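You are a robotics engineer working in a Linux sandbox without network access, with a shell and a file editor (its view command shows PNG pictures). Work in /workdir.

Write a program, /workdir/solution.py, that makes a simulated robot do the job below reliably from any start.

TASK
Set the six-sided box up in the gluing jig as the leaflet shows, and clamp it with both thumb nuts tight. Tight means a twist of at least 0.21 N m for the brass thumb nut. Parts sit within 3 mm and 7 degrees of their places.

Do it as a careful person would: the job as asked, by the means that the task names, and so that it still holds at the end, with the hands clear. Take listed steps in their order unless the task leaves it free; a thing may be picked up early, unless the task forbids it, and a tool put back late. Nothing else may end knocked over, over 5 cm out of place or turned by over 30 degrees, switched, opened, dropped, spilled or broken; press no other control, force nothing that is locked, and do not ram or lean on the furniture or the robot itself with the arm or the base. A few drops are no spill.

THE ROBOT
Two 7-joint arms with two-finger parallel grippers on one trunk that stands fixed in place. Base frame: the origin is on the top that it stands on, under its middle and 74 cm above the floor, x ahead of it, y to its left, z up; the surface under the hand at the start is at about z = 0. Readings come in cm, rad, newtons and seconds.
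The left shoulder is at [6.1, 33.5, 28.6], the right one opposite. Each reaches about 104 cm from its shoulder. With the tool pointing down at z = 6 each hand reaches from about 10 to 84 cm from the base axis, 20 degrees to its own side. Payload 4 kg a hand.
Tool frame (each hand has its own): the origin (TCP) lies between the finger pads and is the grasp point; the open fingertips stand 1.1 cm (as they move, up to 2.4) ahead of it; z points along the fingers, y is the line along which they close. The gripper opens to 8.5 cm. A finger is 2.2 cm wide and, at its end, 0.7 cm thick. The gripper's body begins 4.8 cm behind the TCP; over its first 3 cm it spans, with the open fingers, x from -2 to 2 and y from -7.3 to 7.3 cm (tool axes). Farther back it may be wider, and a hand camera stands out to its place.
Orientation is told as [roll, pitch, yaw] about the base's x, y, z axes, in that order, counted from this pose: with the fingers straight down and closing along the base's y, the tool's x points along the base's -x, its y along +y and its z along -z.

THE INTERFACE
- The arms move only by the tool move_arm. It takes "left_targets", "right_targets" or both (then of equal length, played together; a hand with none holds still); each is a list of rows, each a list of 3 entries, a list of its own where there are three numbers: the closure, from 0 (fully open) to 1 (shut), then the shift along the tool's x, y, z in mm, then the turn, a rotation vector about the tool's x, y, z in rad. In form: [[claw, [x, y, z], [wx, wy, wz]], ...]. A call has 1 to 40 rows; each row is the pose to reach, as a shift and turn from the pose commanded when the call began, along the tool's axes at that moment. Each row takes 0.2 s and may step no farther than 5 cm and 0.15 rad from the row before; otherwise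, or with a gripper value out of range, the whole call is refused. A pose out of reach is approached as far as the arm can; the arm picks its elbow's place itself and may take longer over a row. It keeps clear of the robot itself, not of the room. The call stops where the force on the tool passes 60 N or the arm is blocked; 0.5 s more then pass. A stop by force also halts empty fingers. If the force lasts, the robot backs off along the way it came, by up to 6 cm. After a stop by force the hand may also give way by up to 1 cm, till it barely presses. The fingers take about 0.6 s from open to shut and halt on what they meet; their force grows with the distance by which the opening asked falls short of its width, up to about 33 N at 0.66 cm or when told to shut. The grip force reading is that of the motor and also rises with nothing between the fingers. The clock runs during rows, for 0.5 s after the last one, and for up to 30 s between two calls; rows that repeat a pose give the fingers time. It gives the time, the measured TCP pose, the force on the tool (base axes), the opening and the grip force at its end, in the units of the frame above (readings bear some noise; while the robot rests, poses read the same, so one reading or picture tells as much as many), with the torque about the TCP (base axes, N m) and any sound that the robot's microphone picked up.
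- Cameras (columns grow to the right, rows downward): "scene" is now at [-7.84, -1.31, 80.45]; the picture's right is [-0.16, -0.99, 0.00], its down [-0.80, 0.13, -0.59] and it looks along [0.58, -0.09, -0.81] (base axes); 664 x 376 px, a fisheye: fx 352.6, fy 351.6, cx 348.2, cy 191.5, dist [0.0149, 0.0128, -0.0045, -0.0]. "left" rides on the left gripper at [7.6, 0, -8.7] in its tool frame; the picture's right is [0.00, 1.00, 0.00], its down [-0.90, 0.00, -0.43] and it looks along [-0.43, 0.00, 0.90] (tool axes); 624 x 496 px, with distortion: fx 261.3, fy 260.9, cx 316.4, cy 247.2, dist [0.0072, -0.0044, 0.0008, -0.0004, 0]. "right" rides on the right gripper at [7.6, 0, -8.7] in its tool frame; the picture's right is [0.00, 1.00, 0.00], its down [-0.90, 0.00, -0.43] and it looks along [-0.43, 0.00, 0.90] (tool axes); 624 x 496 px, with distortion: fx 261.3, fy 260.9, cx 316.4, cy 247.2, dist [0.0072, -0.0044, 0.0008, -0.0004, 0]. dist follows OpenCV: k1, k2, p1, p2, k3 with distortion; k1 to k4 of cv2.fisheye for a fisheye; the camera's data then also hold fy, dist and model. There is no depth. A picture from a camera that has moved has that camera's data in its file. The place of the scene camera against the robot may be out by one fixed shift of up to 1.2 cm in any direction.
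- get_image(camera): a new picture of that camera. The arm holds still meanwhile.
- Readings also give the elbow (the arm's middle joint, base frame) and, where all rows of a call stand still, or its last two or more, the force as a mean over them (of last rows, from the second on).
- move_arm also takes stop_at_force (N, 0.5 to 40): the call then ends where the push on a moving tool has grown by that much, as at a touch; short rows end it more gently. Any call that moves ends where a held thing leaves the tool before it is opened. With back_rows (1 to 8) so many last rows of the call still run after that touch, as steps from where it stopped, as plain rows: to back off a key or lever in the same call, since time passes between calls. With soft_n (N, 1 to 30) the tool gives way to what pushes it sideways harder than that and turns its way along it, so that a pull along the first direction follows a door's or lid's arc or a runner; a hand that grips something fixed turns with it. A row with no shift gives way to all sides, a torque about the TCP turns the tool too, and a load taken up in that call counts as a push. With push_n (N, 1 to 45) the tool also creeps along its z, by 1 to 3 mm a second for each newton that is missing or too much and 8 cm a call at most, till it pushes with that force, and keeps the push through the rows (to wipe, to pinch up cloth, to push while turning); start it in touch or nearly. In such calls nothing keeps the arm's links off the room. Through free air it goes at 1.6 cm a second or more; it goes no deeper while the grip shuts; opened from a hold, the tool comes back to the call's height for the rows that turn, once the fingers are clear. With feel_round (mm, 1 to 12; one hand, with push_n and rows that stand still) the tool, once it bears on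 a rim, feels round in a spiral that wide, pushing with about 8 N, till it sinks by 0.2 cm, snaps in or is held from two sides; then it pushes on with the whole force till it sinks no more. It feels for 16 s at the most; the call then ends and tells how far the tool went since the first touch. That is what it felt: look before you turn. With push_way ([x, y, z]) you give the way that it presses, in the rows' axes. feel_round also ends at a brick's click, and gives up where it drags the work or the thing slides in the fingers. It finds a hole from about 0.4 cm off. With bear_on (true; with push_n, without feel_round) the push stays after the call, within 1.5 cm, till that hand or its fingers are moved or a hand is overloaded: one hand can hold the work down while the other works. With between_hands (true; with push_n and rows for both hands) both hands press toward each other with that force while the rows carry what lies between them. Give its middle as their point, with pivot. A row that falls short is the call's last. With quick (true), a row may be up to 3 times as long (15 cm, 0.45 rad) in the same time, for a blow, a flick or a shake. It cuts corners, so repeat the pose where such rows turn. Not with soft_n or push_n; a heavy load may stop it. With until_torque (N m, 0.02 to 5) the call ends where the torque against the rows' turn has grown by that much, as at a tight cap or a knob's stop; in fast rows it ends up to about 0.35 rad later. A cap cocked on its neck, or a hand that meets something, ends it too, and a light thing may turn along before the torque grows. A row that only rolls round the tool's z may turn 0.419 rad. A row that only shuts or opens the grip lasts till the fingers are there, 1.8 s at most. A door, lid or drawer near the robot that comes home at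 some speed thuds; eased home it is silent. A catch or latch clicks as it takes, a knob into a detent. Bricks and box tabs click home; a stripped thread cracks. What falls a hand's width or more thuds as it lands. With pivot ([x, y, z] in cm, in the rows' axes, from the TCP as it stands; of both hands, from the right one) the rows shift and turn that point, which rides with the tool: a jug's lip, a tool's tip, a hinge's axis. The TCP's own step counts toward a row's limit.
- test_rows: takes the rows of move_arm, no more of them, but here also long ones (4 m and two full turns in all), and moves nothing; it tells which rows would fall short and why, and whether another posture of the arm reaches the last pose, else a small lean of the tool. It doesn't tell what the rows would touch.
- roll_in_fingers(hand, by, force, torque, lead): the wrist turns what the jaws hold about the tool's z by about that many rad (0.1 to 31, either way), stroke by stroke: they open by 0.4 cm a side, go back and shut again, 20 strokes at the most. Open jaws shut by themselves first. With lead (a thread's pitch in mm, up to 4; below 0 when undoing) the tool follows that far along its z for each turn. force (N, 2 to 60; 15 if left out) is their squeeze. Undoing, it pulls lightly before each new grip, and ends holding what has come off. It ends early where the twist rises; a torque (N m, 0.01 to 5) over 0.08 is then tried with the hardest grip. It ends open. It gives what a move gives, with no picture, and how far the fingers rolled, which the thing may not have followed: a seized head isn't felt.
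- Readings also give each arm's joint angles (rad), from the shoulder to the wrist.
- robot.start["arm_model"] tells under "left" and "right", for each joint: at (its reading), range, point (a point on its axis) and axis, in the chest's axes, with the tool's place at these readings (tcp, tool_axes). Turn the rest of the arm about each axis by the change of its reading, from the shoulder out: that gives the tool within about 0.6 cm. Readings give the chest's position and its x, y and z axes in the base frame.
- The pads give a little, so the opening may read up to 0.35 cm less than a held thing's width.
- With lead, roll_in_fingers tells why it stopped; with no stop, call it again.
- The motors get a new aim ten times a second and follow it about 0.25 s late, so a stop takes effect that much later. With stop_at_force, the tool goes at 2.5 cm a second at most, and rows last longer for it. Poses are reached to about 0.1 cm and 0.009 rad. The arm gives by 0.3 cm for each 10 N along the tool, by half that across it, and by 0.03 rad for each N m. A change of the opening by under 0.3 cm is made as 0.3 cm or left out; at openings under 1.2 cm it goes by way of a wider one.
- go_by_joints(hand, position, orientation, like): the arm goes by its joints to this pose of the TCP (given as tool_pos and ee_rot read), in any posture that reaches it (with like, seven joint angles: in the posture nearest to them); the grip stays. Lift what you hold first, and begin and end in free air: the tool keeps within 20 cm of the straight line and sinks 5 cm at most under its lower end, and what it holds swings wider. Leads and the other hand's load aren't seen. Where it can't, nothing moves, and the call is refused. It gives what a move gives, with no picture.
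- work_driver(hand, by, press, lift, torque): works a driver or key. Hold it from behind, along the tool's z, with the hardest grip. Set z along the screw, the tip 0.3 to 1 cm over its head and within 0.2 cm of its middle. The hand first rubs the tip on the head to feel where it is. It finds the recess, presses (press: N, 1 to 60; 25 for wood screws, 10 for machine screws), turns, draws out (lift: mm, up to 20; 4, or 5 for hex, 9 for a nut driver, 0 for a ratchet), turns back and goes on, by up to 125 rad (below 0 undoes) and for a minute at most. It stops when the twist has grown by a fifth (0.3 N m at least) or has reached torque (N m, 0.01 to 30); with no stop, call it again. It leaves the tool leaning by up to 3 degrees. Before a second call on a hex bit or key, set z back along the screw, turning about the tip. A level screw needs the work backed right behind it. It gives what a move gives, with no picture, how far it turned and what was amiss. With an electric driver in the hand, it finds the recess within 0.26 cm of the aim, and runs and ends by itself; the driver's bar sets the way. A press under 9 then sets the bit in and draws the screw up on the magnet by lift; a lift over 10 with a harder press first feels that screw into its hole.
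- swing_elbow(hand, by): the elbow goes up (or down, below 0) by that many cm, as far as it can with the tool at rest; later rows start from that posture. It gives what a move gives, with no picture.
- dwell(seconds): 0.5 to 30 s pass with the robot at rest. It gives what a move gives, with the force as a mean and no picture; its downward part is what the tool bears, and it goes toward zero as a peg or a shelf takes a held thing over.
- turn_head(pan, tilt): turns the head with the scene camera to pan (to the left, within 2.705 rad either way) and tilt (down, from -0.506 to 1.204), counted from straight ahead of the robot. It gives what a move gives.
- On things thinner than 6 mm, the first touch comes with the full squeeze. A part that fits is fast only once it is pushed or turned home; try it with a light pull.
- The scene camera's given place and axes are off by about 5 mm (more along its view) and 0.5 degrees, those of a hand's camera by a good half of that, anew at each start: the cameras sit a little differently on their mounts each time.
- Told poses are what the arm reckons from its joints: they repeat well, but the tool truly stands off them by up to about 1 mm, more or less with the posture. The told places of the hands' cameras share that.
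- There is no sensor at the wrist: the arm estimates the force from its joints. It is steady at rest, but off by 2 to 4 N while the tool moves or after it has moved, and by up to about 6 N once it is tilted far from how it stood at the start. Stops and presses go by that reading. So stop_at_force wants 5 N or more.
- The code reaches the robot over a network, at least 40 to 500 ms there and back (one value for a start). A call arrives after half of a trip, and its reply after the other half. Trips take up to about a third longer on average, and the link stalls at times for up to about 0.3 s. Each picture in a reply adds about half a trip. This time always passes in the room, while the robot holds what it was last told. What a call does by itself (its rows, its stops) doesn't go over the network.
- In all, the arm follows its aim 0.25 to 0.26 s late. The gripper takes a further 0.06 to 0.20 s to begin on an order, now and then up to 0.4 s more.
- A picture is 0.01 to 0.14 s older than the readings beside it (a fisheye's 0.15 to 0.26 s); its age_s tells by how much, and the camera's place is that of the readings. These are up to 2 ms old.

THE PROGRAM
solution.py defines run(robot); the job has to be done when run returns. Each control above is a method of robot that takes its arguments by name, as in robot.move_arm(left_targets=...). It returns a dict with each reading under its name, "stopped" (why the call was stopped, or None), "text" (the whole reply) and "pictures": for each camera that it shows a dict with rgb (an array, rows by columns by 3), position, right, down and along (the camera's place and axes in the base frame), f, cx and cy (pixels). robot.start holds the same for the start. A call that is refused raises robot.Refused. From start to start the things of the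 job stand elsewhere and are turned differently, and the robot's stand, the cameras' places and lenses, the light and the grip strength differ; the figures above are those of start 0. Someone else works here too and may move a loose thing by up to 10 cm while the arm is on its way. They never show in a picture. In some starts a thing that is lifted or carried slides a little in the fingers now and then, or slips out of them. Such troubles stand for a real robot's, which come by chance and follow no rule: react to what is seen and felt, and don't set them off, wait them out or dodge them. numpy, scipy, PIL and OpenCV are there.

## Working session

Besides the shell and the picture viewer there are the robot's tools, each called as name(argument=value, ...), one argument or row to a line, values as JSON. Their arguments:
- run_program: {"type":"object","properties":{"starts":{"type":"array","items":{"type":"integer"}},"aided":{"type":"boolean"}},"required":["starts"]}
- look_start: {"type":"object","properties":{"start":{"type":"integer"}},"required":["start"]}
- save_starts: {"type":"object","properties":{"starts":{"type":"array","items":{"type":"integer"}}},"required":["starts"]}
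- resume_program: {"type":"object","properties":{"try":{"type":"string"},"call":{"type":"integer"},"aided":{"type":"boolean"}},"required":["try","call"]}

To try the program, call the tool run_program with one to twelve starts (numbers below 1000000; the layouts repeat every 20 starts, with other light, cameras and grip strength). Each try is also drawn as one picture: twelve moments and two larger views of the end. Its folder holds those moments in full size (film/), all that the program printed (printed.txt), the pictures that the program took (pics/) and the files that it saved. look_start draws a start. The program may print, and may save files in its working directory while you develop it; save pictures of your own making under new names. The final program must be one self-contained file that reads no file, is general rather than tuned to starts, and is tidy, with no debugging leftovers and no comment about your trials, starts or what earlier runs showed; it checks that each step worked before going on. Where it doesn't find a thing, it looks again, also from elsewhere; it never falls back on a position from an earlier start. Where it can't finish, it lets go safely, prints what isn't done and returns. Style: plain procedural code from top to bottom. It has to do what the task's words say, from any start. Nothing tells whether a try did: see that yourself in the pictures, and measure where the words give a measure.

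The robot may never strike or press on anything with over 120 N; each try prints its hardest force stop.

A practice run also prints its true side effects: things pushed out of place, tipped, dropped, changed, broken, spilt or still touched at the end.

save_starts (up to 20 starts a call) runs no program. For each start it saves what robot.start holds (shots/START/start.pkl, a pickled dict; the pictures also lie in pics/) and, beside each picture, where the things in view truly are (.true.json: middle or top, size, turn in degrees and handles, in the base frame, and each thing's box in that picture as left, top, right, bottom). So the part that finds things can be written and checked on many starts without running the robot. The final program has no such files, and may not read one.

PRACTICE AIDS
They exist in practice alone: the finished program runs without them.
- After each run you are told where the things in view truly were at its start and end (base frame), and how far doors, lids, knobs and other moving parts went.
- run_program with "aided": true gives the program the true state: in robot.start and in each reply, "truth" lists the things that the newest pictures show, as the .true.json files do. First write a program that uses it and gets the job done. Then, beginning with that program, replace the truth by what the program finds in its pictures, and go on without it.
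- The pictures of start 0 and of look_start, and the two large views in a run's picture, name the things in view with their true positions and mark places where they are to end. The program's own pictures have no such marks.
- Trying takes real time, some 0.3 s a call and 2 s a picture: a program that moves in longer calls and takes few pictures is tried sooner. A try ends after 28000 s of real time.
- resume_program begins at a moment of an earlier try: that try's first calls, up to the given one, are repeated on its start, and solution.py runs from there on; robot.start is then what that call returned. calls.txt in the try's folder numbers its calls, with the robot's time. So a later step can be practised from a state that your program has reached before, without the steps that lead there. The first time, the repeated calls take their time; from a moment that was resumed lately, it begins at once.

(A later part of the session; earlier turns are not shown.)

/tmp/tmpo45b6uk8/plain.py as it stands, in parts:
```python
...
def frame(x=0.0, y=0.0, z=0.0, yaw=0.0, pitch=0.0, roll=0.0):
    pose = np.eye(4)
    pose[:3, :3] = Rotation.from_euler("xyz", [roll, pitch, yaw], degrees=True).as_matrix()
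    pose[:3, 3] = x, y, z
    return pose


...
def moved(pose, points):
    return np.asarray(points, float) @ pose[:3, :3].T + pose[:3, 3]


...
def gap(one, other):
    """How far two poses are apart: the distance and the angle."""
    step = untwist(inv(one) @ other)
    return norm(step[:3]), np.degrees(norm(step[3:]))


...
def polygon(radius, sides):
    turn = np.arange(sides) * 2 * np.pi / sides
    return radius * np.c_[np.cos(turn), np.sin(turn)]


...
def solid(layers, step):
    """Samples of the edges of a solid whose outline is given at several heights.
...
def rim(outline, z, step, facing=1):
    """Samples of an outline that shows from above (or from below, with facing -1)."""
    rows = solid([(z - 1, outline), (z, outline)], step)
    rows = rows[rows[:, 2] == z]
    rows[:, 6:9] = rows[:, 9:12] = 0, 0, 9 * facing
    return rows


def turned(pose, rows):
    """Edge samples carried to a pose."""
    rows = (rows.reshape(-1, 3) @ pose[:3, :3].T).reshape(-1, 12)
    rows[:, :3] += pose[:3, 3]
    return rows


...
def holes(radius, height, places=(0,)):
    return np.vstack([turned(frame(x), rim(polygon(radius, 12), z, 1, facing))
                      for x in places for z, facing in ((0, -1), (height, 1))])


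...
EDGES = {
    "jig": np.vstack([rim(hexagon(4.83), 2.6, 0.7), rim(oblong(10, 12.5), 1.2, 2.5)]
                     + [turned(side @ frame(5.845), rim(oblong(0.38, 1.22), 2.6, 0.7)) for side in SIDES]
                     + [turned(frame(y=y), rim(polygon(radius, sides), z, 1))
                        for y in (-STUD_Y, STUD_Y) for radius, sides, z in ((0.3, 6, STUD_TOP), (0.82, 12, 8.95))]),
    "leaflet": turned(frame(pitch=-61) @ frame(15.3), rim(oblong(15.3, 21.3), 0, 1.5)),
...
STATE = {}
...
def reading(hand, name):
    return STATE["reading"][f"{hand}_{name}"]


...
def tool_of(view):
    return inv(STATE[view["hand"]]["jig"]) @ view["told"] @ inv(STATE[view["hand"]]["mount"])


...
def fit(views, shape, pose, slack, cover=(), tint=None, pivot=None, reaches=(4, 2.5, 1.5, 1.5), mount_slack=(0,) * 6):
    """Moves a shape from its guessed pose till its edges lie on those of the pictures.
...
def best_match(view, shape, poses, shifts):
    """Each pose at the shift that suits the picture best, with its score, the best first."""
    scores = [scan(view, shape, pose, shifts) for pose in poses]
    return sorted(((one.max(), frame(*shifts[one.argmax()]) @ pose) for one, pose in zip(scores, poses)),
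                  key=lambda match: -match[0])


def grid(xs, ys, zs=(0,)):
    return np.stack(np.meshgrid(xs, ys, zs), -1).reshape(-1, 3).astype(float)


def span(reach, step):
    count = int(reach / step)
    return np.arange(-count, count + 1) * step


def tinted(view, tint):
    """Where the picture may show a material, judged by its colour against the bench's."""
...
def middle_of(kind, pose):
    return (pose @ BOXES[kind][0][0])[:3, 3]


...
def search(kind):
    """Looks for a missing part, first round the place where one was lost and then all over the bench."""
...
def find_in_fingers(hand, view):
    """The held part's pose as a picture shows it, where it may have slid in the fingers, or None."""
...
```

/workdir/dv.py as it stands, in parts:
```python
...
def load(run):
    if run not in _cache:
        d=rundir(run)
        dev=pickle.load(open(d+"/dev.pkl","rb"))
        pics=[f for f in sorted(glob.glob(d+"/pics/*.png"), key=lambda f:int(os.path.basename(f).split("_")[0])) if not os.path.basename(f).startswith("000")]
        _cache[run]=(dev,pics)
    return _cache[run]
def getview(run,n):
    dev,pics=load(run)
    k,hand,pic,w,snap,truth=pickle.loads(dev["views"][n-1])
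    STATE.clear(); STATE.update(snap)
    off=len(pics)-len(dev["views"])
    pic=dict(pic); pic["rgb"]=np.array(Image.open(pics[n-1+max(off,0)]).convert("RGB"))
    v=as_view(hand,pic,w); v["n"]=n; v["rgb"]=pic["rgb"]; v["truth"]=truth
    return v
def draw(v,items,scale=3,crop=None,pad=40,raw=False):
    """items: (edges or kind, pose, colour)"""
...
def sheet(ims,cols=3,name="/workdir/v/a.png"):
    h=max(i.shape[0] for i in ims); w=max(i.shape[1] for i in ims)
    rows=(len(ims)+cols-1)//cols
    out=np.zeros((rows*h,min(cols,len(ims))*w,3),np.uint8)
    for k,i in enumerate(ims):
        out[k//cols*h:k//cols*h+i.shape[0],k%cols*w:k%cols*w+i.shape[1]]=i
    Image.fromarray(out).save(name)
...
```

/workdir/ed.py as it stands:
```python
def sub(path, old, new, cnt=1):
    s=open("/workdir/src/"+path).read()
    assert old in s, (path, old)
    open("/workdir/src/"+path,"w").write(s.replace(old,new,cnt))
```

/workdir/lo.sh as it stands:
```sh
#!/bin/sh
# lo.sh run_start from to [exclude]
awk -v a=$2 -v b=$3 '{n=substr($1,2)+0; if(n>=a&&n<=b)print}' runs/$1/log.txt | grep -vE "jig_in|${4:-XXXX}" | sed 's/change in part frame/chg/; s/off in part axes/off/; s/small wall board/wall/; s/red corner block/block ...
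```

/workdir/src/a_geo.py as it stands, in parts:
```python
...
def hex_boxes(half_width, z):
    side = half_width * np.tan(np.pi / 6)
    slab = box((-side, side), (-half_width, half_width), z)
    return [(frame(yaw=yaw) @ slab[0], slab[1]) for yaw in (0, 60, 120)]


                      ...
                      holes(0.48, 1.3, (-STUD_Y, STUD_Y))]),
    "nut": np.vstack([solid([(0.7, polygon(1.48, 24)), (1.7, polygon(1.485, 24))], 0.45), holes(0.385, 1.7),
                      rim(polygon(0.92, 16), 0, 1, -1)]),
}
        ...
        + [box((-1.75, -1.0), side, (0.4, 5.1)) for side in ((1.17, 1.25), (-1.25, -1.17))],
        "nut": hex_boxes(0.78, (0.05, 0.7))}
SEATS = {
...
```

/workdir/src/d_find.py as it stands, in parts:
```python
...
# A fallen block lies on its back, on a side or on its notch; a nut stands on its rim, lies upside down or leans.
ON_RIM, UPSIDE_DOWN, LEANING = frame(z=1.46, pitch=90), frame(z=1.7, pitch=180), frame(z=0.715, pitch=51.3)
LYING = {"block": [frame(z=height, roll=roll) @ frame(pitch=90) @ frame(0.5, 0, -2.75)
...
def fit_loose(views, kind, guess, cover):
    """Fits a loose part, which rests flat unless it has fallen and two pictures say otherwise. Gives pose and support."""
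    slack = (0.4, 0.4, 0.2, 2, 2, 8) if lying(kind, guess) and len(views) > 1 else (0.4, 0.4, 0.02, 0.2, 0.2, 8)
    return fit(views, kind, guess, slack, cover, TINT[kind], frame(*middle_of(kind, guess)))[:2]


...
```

```bash
cd /workdir && ./lo.sh 033_start45 499 800 "hardest|roll_in|stops so far" | cut -c1-150 | head -90
```

```text
[499] MARK set_nut 1
[499] MARK search nut
[503] spot pic 2 nut (-20.85 -23.32 1.72 | 179.6 -0.4 -179.2)
[504] plan_shift nut right cost 6.6 goal (12.00 -36.00 1.46 | 60.0 90.0 0)
[508] look_again nut pic 3 sup 0.38 at (-20.88 -23.31 -0.03 | 0.4 0.4 5.2) -> (-20.88 -23.34 1.65 | -179.3 -0.2 179.3) moved 0.08 1.9
[514] pick right nut True width 2.97 part (-20.85 -23.32 1.72 | 179.6 -0.4 -179.2) grip (-1.26 -0.00 -0.91 | 180.0 48.0 0)
[516] TRUE held brass thumb nut off [0.02 0.01 0.01] tilt 90 yaw -151.0
[516] measure_grip right True pic 5 sup 0.55 chg (0.01 0.01 -0.03 | 0 0 0)
[519] lower_into True off (0.05 0.03 0.01 | 0 0 -0.1) force [0.1, -4.2, 1.6]
[521] set_down True
[522] plan_shift nut right cost 8.3 goal (8.00 -40.00 0.00 | 0 0 -60.0)
[527] look_again nut pic 6 sup 0.49 at (13.30 -37.96 1.57 | 2.1 -88.8 -60.6) -> (11.73 -36.14 1.57 | -170.0 88.3 130.3) moved 0.32 1.7
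[533] pick right nut True width 2.76 part (12.00 -36.00 1.46 | 60.0 90.0 0) grip (-1.47 0.00 2.69 | 0 -48.0 0)
[536] TRUE held brass thumb nut off [ 0.18 -0.05  0.11] tilt 2 yaw 143.0
[536] measure_grip right True pic 8 sup 0.72 chg (-0.56 -0.02 0.09 | 0 0 0)
[539] lower_into True off (0.05 -0.02 0.01 | -0.2 -0.1 -0.1) force [0, -1.6, 1.1]
[541] set_down True
[544] look_again nut pic 9 sup 0.19 at (8.46 -40.67 1.70 | -180.0 0 122.1) -> (8.45 -40.71 0.00 | 0 0 -58.4) moved 0.84 1.6
[550] pick right nut True width 2.81 part (8.00 -40.00 0.00 | 0 0 -60.0) grip (0.00 0.00 2.73 | 0 0 -90.0)
[552] TRUE held brass thumb nut off [-0.05  0.01 -0.35] tilt 0 yaw -68.0
[552] measure_grip right True pic 10 sup 0.74 chg (-0.04 0.14 -0.03 | 0.1 0 0)
[566] feel_for_seat False at [ 0.06 -0.1   0.4 ]
[566] lower_into False off (-0.08 0.04 0.20 | -0.4 -0.4 -0.2) force [2.7, -5.5, 3.3]
[569] TRUE held brass thumb nut off [-0.   -0.06 -0.31] tilt 0 yaw -68.0
[569] measure_grip right True pic 11 sup 0.71 chg (0.00 0.15 -0.08 | 1.8 0 0)
[572] mv right (0.04 9.83 14.12 | -179.7 1.6 -179.9) [0.8, -0.4, -3.3] [0.21, -0.06, -0.13] 2.76 row 5 touch; the commanded pose now lies on th 
[583] feel_for_seat False at [ 0.16 -0.06  0.33]
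[583] lower_into False off (-0.06 0.14 0.27 | -0.2 0.1 0) force [3.3, -1.8, 1.7]
[586] TRUE held brass thumb nut off [-0.02 -0.14 -0.3 ] tilt 0 yaw -67.0
[586] measure_grip right True pic 12 sup 0.76 chg (0.00 0.05 -0.13 | 1.7 0 0)
[589] mv right (0.05 9.81 14.31 | -179.9 3.5 179.7) [1.8, 0, -1.0] [-0.07, 0.33, 0.01] 2.76 row 9 touch; the commanded pose now lies on th 
[600] feel_for_seat False at [ 0.12 -0.02  0.27]
[600] lower_into False off (-0.01 0.08 0.32 | -0.3 -0.3 0.1) force [5.2, 0.6, 1.7]
[601] insert False
[601] MARK set_nut 1
[604] TRUE held brass thumb nut off [-0.02 -0.15 -0.41] tilt 0 yaw 144.0
[604] measure_grip right True pic 13 sup 0.82 chg (-0.00 0.11 -0.15 | 1.5 0 0)
[607] lower_into True off (0.03 0.03 0.19 | 0.3 0 0) force [0.3, -1.5, 6.2]
[609] set_down True
[612] look_again nut pic 14 sup 0.32 at (8.12 -41.06 1.71 | -180.0 0 119.0) -> (8.34 -40.89 0.00 | 0 0 -57.1) moved 0.21 1.3
[618] pick right nut True width 2.76 part (8.45 -40.71 0.00 | 0 0 -58.4) grip (0.00 0.00 2.73 | 0 0 -90.0)
[620] TRUE held brass thumb nut off [-0.02  0.   -0.06] tilt 0 yaw -68.0
[620] measure_grip right True pic 15 sup 0.66 chg (-0.03 0.20 0.18 | 1.3 0 0)
[623] lower_into True off (-0.04 -0.04 0.13 | 0 0.1 -0.2) force [-0.3, -4.0, 1.9]
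[625] mv right (-0.06 9.97 13.61 | -179.9 1.4 -75.9) [1.7, -0.2, -2.9] [0.05, -0.04, 0] 2.76 row 10 touch; the commanded pose now lies on t 
[626] start_thread True (-0.06 9.97 13.61 | -179.9 1.4 -75.9) [1.9, 2.1, -0.6]
[626] insert True
[630] check_seat nut True pic 16 sup 0.92 at (0.02 9.70 11.04 | -0.6 0.2 0) off (0.02 -0.10 0.04 | -0.6 0.2 0)
[630] MARK tighten 0
[632] check_seat nut True pic 17 sup 0.83 at (-0.04 -9.74 10.94 | 1.0 0.2 0) off (-0.04 0.06 -0.06 | 1.0 0.2 0)
[640] check_seat nut True pic 18 sup 0.85 at (-0.03 -9.73 10.70 | 0.7 0.9 0) off (-0.03 0.07 -0.24 | 0.7 0.9 0)
[647] check_seat nut True pic 19 sup 0.88 at (-0.04 -9.72 10.40 | 1.0 0.2 0) off (-0.04 0.08 -0.30 | 1.0 0.2 0)
[655] check_seat nut True pic 20 sup 0.81 at (-0.08 -9.75 10.28 | 0.7 0.9 0) off (-0.08 0.05 -0.12 | 0.7 0.9 0)
[655] tighten True
[655] MARK tighten 1
[657] check_seat nut True pic 21 sup 0.90 at (-0.06 9.90 11.09 | 0.2 0.6 0) off (-0.08 0.21 0.05 | 0.7 0.4 0)
[665] check_seat nut True pic 22 sup 0.94 at (-0.08 9.91 10.83 | 0.9 0.4 0) off (-0.08 0.11 -0.26 | 0.9 0.4 0)
[672] check_seat nut True pic 23 sup 0.92 at (-0.04 9.89 10.53 | 1.0 0 0) off (-0.04 0.09 -0.30 | 1.0 0 0)
[680] check_seat nut True pic 24 sup 0.94 at (-0.04 9.86 10.41 | 0.4 0.2 0) off (-0.04 0.06 -0.12 | 0.4 0.2 0)
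[680] tighten True
[680] MARK tighten 0
[682] check_seat nut True pic 25 sup 0.81 at (-0.04 -9.78 10.27 | 0.6 0.8 0) off (-0.04 0.02 -0.01 | 0.6 0.8 0)
[691] check_seat nut True pic 26 sup 0.83 at (-0.03 -9.76 10.30 | 0.5 0.2 0) off (-0.03 0.04 0.03 | 0.5 0.2 0)
[691] tighten True
[691] work RESULT None
[692] cpu 35
```

View /workdir/runs/033_start45/film.png

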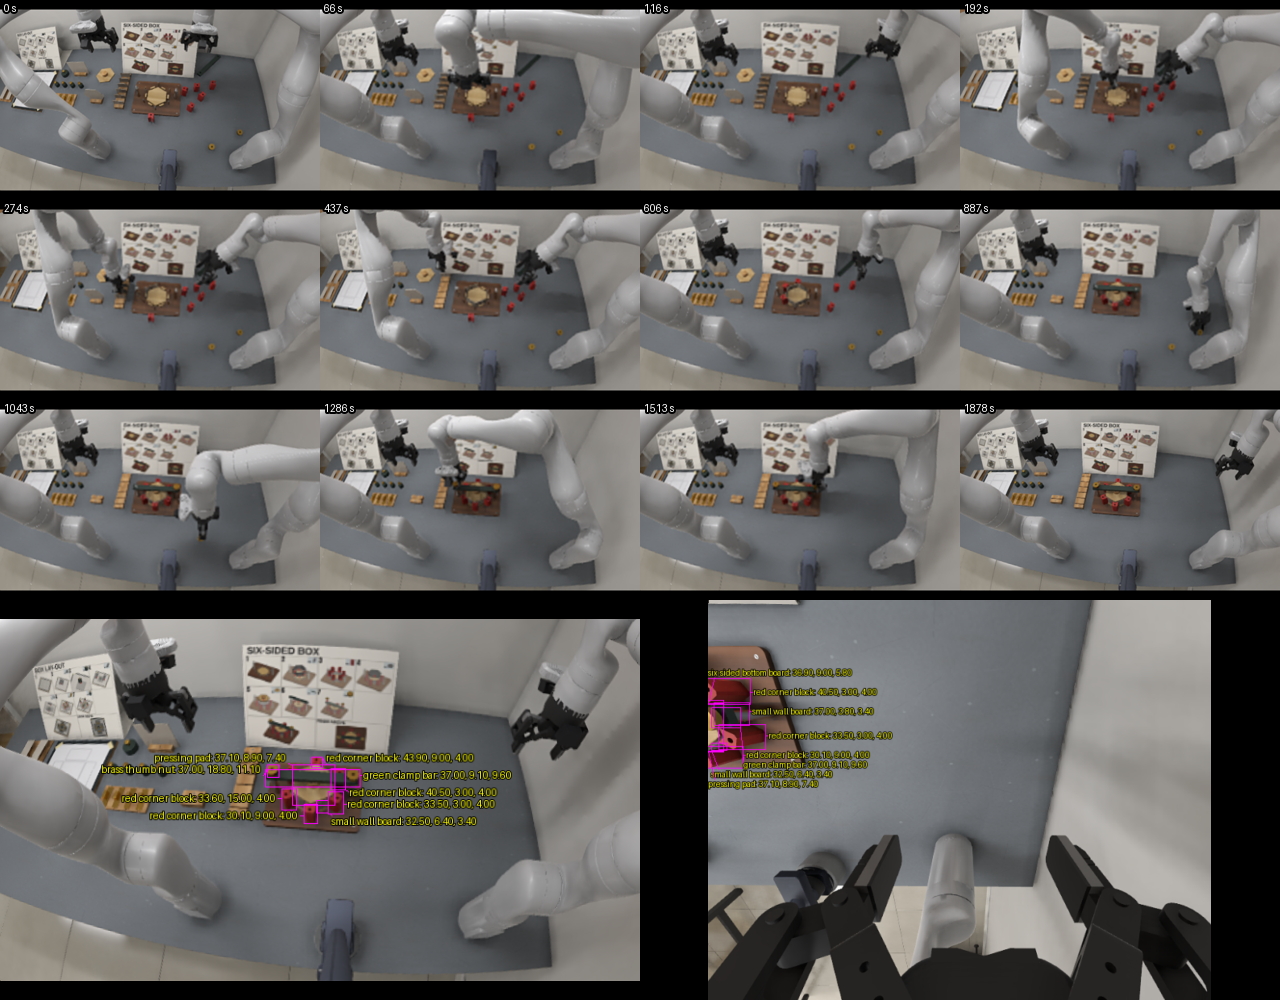

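```bash
cd /workdir && cat > x.py <<'E'
from dv import *
import re,warnings; warnings.simplefilter("ignore")
new=EDGES["nut"]; old=np.vstack([solid([(0.5, polygon(1.45, 24)), (1.7, polygon(1.485, 24))], 0.45), holes(0.385, 1.7)])
cases=[]
for run in sorted(glob.glob("runs/032_*"))+["runs/033_start45"]:
    L=open(run+"/log.txt").read().split("\n")
    for a,l in zip(L,L[1:]):
        m=re.search(r"measure_grip right \w+ pic (\d+)",l)
        if m and "brass" in a and not re.search("tilt (179|180)",a): cases.append((run,int(m[1])))
pickle.dump(cases,open("v/cases.pkl","wb"))
ims=[]
for run,n in cases:
    v=getview(run,n); J=inv(STATE["right"]["jig"]); at=tool_of(v)
    exp=at@STATE["right"]["load"]["grip"]
    t=min((t for t in v["truth"] if "nut" in t["name"]),key=lambda t:norm(moved(J,t["centre"])-at[:3,3])); c=moved(J,t["centre"])
    txt="%s %3d w%.2f true %s"%(run[5:],n,reading("right","width"),(c-middle_of("nut",exp))@at[:3,:3])
    for e in (old,new):
        EDGES["nut"]=e
        p=find_in_fingers("right",v)
        txt+=" | "+("None" if p is None else "%s %.0f"%((middle_of("nut",p)-c)@at[:3,:3],gap(p,exp)[1]))
    print(txt)
    if run.endswith("033_start45") and n in (10,15) or (run.endswith("58") and len(ims)<2): ims.append(draw(v,[("nut",exp,G)],scale=6,pad=12))
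sheet(ims,cols=2)
E
python3 x.py
```

```text
032_start58  81 w2.95 true [ 0.02  0.04 -0.04] | [-0.04 -0.01  0.05] 0 | [ 0.16 -0.   -0.19] 1
032_start58  83 w2.80 true [-0.01  0.04  0.05] | [ 0.01 -0.02 -0.04] 0 | [ 0.17 -0.   -0.21] 2
032_start58  85 w2.76 true [ -2.84 -25.19  -6.4 ] | [ 2.6  25.21  6.69] 1 | [ 2.83 25.22  6.39] 0
032_start59  84 w2.96 true [ 0.03 -0.06  0.01] | [-0.02  0.07 -0.  ] 0 | [ 0.    0.06 -0.02] 0
032_start59  89 w2.88 true [0.07 0.04 0.08] | [-0.05 -0.04 -0.05] 0 | [-0.02 -0.03 -0.07] 0
032_start60  83 w2.91 true [0.04 0.01 0.07] | [-0.06  0.01 -0.06] 0 | [-0.01  0.01 -0.08] 0
032_start61  86 w2.76 true [ 0.06 -0.14 -0.12] | [-0.05  0.13  0.13] 0 | [ 0.17  0.12 -0.09] 2
032_start61  88 w2.89 true [-23.86  -7.73   1.24] | [23.84  7.71 -1.23] 0 | [23.87  7.71 -1.25] 0
032_start62  82 w2.76 true [0.07 0.1  0.12] | [-0.02 -0.07 -0.11] 0 | [ 0.12 -0.06 -0.27] 1
032_start63  78 w2.94 true [ 0.1   0.11 -0.09] | [-0.1  -0.08  0.09] 0 | [ 0.1  -0.09 -0.11] 1
032_start64  85 w2.92 true [ 0.03 -0.    0.18] | [-0.05  0.02 -0.17] 0 | [-0.02  0.01 -0.18] 0
032_start64  87 w3.00 true [-16.93 -30.28  -3.96] | [16.74 30.29  4.16] 1 | [16.93 30.29  3.95] 0
032_start66  84 w2.76 true [ 0.07  0.02 -0.09] | [-0.15 -0.01  0.08] 0 | [-0.11 -0.01  0.06] 0
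032_start67  86 w3.00 true [-0.04  0.05 -0.02] | [-0.01 -0.04  0.02] 0 | [ 0.02 -0.04 -0.01] 0
032_start67  88 w2.95 true [-0.09  0.09  0.04] | [-0.08 -0.08  0.09] 1 | [ 0.06 -0.06 -0.05] 0
032_start67  90 w2.92 true [-0.03  0.08 -0.02] | [-0.26 -0.06  0.3 ] 1 | [-0.   -0.06  0.  ] 0
032_start69  82 w2.81 true [-0.07 -0.1  -0.07] | [-0.02  0.11  0.06] 0 | [ 0.24  0.11 -0.23] 1
032_start69  84 w2.97 true [ 0.02  0.05 -0.03] | [-0.03 -0.03  0.03] 0 | [ 0.   -0.03  0.02] 0
032_start76 101 w3.00 true [ 0.03  0.03 -0.02] | [-0.4  -0.04  0.42] 1 | [-0.07 -0.04  0.01] 0
032_start76 103 w3.00 true [-0.05  0.04  0.05] | [ 0.04 -0.04 -0.05] 0 | [ 0.07 -0.04 -0.07] 0
033_start45   5 w2.97 true [-0.04 -0.05  0.  ] | [-0.53  0.01  1.2 ] 6 | [ 0.01  0.04 -0.01] 0
033_start45   8 w2.76 true [-0.2  -0.06  0.09] | [-0.55  0.07  0.86] 1 | [ 0.51  0.04 -0.56] 0
033_start45  10 w2.76 true [ 0.   -0.03  0.34] | [-0.1   0.02  0.03] 1 | [ 0.14 -0.01 -0.31] 0
033_start45  11 w2.76 true [-0.06 -0.02  0.31] | [ 0.01  0.03 -0.05] 0 | [ 0.18  0.02 -0.23] 2
033_start45  12 w2.76 true [-0.15 -0.01  0.31] | [-0.    0.03  0.  ] 0 | [ 0.17  0.01 -0.18] 2
033_start45  13 w2.76 true [-0.14 -0.02  0.45] | [ 0.    0.05 -0.04] 1 | [ 0.23  0.02 -0.31] 1
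033_start45  15 w2.76 true [-0.   -0.02  0.1 ] | [ 0.01 -0.   -0.09] 0 | [ 0.18 -0.   -0.28] 1
```

View /workdir/v/a.png

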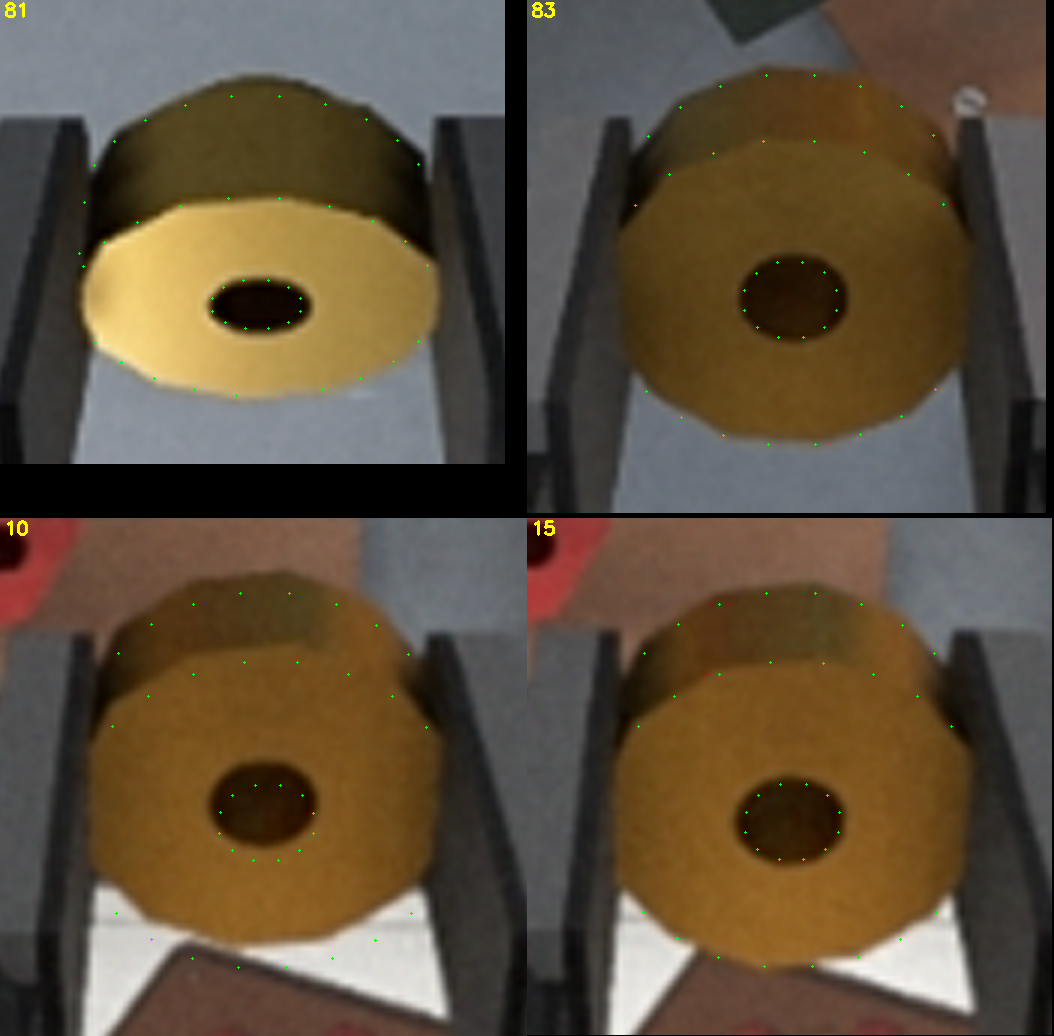

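```bash
cd /workdir && cat > y.py <<'E'
from dv import *
import re,warnings; warnings.simplefilter("ignore")
cases=pickle.load(open("v/cases.pkl","rb"))+[("runs/032_start45",n) for n in (87,93,105,106,107,108)]
D=[]
for run,n in cases:
    v=getview(run,n); J=inv(STATE["right"]["jig"]); at=tool_of(v)
    t=min((t for t in v["truth"] if "nut" in t["name"]),key=lambda t:norm(moved(J,t["centre"])-at[:3,3])); c=moved(J,t["centre"])
    if norm(c-at[:3,3])>10 or 3<t["tilt"]<177: continue
    pose=frame(*c,yaw=t["yaw"]-np.degrees(0))@(frame(roll=180) if t["tilt"]>90 else frame())@frame(z=-0.85)
    D.append((v,pose,dict(STATE),t["tilt"]>90))
print(len(D))
def model(zk,Rt,Rb,rh,rb,off=0):
    e=np.vstack([solid([(zk, polygon(Rb, 12)), (1.7, polygon(Rt, 12))], 0.4), holes(rh, 1.7), rim(polygon(rb, 16), 0, 1, -1)])
    e=e[np.abs(e[:,5])<0.5]
    return turned(frame(yaw=off),e)
def score(p):
    EDGES["nut"]=model(*p); s=[]
    for v,pose,st,fl in D:
        STATE.update(st); s.append(fit([v],"nut",pose,(0.06,0.06,0.06,0.3,0.3,1),reaches=(3,2,1.5))[1])
    s=np.array(s); fl=np.array([d[3] for d in D])
    return s[~fl].mean(),s[fl].mean()
if __name__=="__main__":
  p=[0.55,1.5,1.5,0.41,0.92,0]
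  for k,vals in ((5,(0,15)),(0,(0.45,0.5,0.55,0.6,0.65,0.7)),(3,(0.38,0.4,0.42,0.44)),(1,(1.47,1.5,1.53,1.56)),(2,(1.44,1.47,1.5,1.53,1.56)),(4,(0.86,0.9,0.94)),(0,(0.45,0.5,0.55,0.6,0.65,0.7))):
    r=[]
    for x in vals:
        q=list(p); q[k]=x; r.append(score(q))
    p[k]=vals[int(np.argmax([a+0.5*b for a,b in r]))]
    print(k,vals,np.round(r,2).tolist(),p)
E
python3 y.py
```

```text
29
5 (0, 15) [[0.95, 0.89], [0.95, 0.87]] [0.55, 1.5, 1.5, 0.41, 0.92, 0]
0 (0.45, 0.5, 0.55, 0.6, 0.65, 0.7) [[0.8, 0.76], [0.88, 0.81], [0.95, 0.89], [0.96, 0.91], [0.95, 0.91], [0.87, 0.87]] [0.6, 1.5, 1.5, 0.41, 0.92, 0]
3 (0.38, 0.4, 0.42, 0.44) [[0.78, 0.87], [0.93, 0.91], [0.97, 0.91], [0.96, 0.91]] [0.6, 1.5, 1.5, 0.42, 0.92, 0]
1 (1.47, 1.5, 1.53, 1.56) [[0.93, 0.92], [0.97, 0.91], [0.96, 0.91], [0.8, 0.88]] [0.6, 1.5, 1.5, 0.42, 0.92, 0]
2 (1.44, 1.47, 1.5, 1.53, 1.56) [[0.85, 0.71], [0.97, 0.89], [0.97, 0.91], [0.95, 0.91], [0.85, 0.85]] [0.6, 1.5, 1.5, 0.42, 0.92, 0]
4 (0.86, 0.9, 0.94) [[0.97, 0.82], [0.97, 0.92], [0.97, 0.91]] [0.6, 1.5, 1.5, 0.42, 0.9, 0]
0 (0.45, 0.5, 0.55, 0.6, 0.65, 0.7) [[0.79, 0.77], [0.89, 0.82], [0.96, 0.89], [0.97, 0.92], [0.95, 0.91], [0.88, 0.88]] [0.6, 1.5, 1.5, 0.42, 0.9, 0]
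```

```bash
cd /workdir && python3 - <<'E'
from ed import sub
sub("a_geo.py", '''solid([(0.7, polygon(1.48, 24)), (1.7, polygon(1.485, 24))], 0.45), holes(0.385, 1.7),
                      rim(polygon(0.92, 16), 0, 1, -1)]),''','''solid([(0.6, polygon(1.495, 24)), (1.7, polygon(1.495, 24))], 0.45), holes(0.42, 1.7),
                      rim(polygon(0.91, 16), 0, 1, -1)]),''')
sub("a_geo.py","hex_boxes(0.78, (0.05, 0.7))","hex_boxes(0.78, (0.05, 0.6))")
sub("d_find.py","frame(z=0.715, pitch=51.3)","frame(z=0.65, pitch=46.5)")
E
cat > x.py <<'E'
from dv import *
import re,warnings; warnings.simplefilter("ignore")
for run,n in pickle.load(open("v/cases.pkl","rb")):
    v=getview(run,n); J=inv(STATE["right"]["jig"]); at=tool_of(v)
    exp=at@STATE["right"]["load"]["grip"]
    t=min((t for t in v["truth"] if "nut" in t["name"]),key=lambda t:norm(moved(J,t["centre"])-at[:3,3])); c=moved(J,t["centre"])
    if norm(c-at[:3,3])>10: continue
    p=find_in_fingers("right",v)
    print("%s %3d true %s"%(run[5:],n,(c-middle_of("nut",exp))@at[:3,:3]), "None" if p is None else "err %s %.0f"%((middle_of("nut",p)-c)@at[:3,:3],gap(p,exp)[1]), "%.2f"%fit([v],"nut",p,(0.02,)*6)[1])
txt=""
for run in sorted(glob.glob("runs/032_*"))+["runs/033_start45"]:
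    for l in open(run+"/log.txt"):
        m=re.search(r"look_again (nut|NONE) pic (\d+)",l)
        if m:
            v=getview(run,int(m[2]))
            if not STATE["seated"]["bar"]: continue
            t=min((t for t in v["truth"] if "nut" in t["name"]),key=lambda t:norm(moved(inv(STATE["right"]["jig"]),t["centre"])-tool_of(v)[:3,3]))
            c=moved(inv(STATE["right"]["jig"]),t["centre"]); part=frame(c[0]+.2,c[1]-.2); STATE["loose"]["nut"]=[part]
            if norm(c-tool_of(v)[:3,3])>20 or c[2]>1.2: continue
            sup=[fit_loose([v],"nut",best_match(v,"nut",[part@side],grid(span(.6,.1),span(.6,.1)))[0][1],[])[1] for side in (frame(),UPSIDE_DOWN)]
            txt+=" | %d: %.2f %.2f"%(t["tilt"],*sup)
print(txt)
E
python3 x.py
```

```text
032_start58  81 true [ 0.02  0.04 -0.04] err [-0.03 -0.01  0.05] 0 0.93
032_start58  83 true [-0.01  0.04  0.05] err [ 0.01 -0.02 -0.03] 0 0.94
032_start59  84 true [ 0.03 -0.06  0.01] err [-0.02  0.07  0.  ] 0 0.95
032_start59  89 true [0.07 0.04 0.08] err [-0.05 -0.04 -0.04] 0 0.95
032_start60  83 true [0.04 0.01 0.07] err [-0.06  0.01 -0.05] 0 0.90
032_start61  86 true [ 0.06 -0.14 -0.12] err [-0.04  0.13  0.13] 0 0.97
032_start62  82 true [0.07 0.1  0.12] err [-0.03 -0.08 -0.11] 0 0.92
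032_start63  78 true [ 0.1   0.11 -0.09] err [-0.11 -0.08  0.09] 0 0.92
032_start64  85 true [ 0.03 -0.    0.18] err [-0.05  0.01 -0.16] 0 0.90
032_start66  84 true [ 0.07  0.02 -0.09] err [-0.15 -0.01  0.08] 0 1.00
032_start67  86 true [-0.04  0.05 -0.02] err [-0.02 -0.04  0.03] 0 0.95
032_start67  88 true [-0.09  0.09  0.04] err [ 0.01 -0.08 -0.02] 0 0.88
032_start67  90 true [-0.03  0.08 -0.02] err [-0.02 -0.07  0.02] 0 0.95
032_start69  82 true [-0.07 -0.1  -0.07] err [-0.01  0.11  0.05] 0 1.00
032_start69  84 true [ 0.02  0.05 -0.03] err [-0.03 -0.04  0.04] 0 0.93
032_start76 101 true [ 0.03  0.03 -0.02] err [-0.08 -0.03  0.01] 0 0.98
032_start76 103 true [-0.05  0.04  0.05] err [ 0.03 -0.04 -0.04] 0 1.00
033_start45   5 true [-0.04 -0.05  0.  ] err [ 0.01  0.04 -0.01] 0 0.80
033_start45   8 true [-0.2  -0.06  0.09] err [-0.36  0.06  0.81] 3 0.68
033_start45  10 true [ 0.   -0.03  0.34] err [-0.06  0.02 -0.02] 0 0.92
033_start45  11 true [-0.06 -0.02  0.31] err [-0.02  0.04  0.  ] 1 0.97
033_start45  12 true [-0.15 -0.01  0.31] err [-0.01  0.03  0.02] 0 0.92
033_start45  13 true [-0.14 -0.02  0.45] err [ 0.03  0.04 -0.06] 0 1.00
033_start45  15 true [-0.   -0.02  0.1 ] err [ 0.01  0.   -0.09] 0 0.94
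 | 0: 0.81 0.24 | 0: 0.90 0.41 | 180: 0.47 0.83 | 180: 0.47 0.78 | 180: 0.43 0.77 | 180: 0.45 0.77 | 180: 0.53 0.78 | 0: 0.82 0.17 | 0: 0.77 0.41 | 0: 0.79 0.38 | 0: 0.88 0.22 | 0: 0.73 0.33 | 0: 0.83 0.36 | 0: 0.62 0.30 | 0: 0.77 0.25 | 0: 0.65 0.29 | 0: 0.90 0.65 | 0: 0.67 0.30 | 0: 0.79 0.33 | 0: 0.77 0.45 | 0: 0.58 0.22 | 0: 0.86 0.26 | 0: 0.67 0.31 | 0: 0.84 0.15 | 0: 0.73 0.31 | 0: 0.84 0.66 | 0: 0.82 0.26 | 0: 0.77 0.39 | 0: 0.88 0.29 | 0: 0.77 0.42 | 180: 0.49 0.89 | 0: 0.79 0.30 | 0: 0.74 0.39
```

```bash
cd /workdir && cat > x.py <<'E'
from dv import *
import re,warnings; warnings.simplefilter("ignore")
ims=[]
for run in sorted(glob.glob("runs/032_*")):
    for l in open(run+"/log.txt"):
        m=re.search(r"look_again (nut|NONE) pic (\d+)",l)
        if m:
            v=getview(run,int(m[2]))
            if not STATE["seated"]["bar"]: continue
            t=min((t for t in v["truth"] if "nut" in t["name"]),key=lambda t:norm(moved(inv(STATE["right"]["jig"]),t["centre"])-tool_of(v)[:3,3]))
            c=moved(inv(STATE["right"]["jig"]),t["centre"]); part=frame(c[0]+.2,c[1]-.2); STATE["loose"]["nut"]=[part]
            if norm(c-tool_of(v)[:3,3])>20 or c[2]>1.2 or t["tilt"]>5: continue
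            g=best_match(v,"nut",[part],grid(span(.6,.1),span(.6,.1)))[0][1]
            p,s=fit_loose([v],"nut",g,[])
            if s<0.74:
                print(run,m[2],"%.2f"%s,"no tint %.2f"%fit([v],"nut",g,(0.4,0.4,0.02,0.2,0.2,8))[1],"free z %.2f"%fit([v],"nut",g,(0.4,0.4,0.2,0.2,0.2,8))[1])
                ims.append(draw(v,[("nut",p,G)],scale=5,pad=10))
                w=dict(v); w["rgb"]=(v["rgb"]*(0.4+0.6*tinted(v,"brass"))[...,None]).astype(np.uint8); ims.append(draw(w,[("nut",p,G)],scale=5,pad=10,raw=True))
sheet(ims,cols=4)
E
python3 x.py
```

```text
runs/032_start59 85 0.73 no tint 0.91 free z 0.94
runs/032_start60 82 0.62 no tint 0.94 free z 0.92
runs/032_start61 85 0.65 no tint 0.94 free z 0.94
runs/032_start62 81 0.67 no tint 0.94 free z 0.94
runs/032_start66 83 0.58 no tint 0.88 free z 0.90
runs/032_start67 87 0.67 no tint 0.88 free z 0.88
runs/032_start67 91 0.73 no tint 0.88 free z 0.88
```

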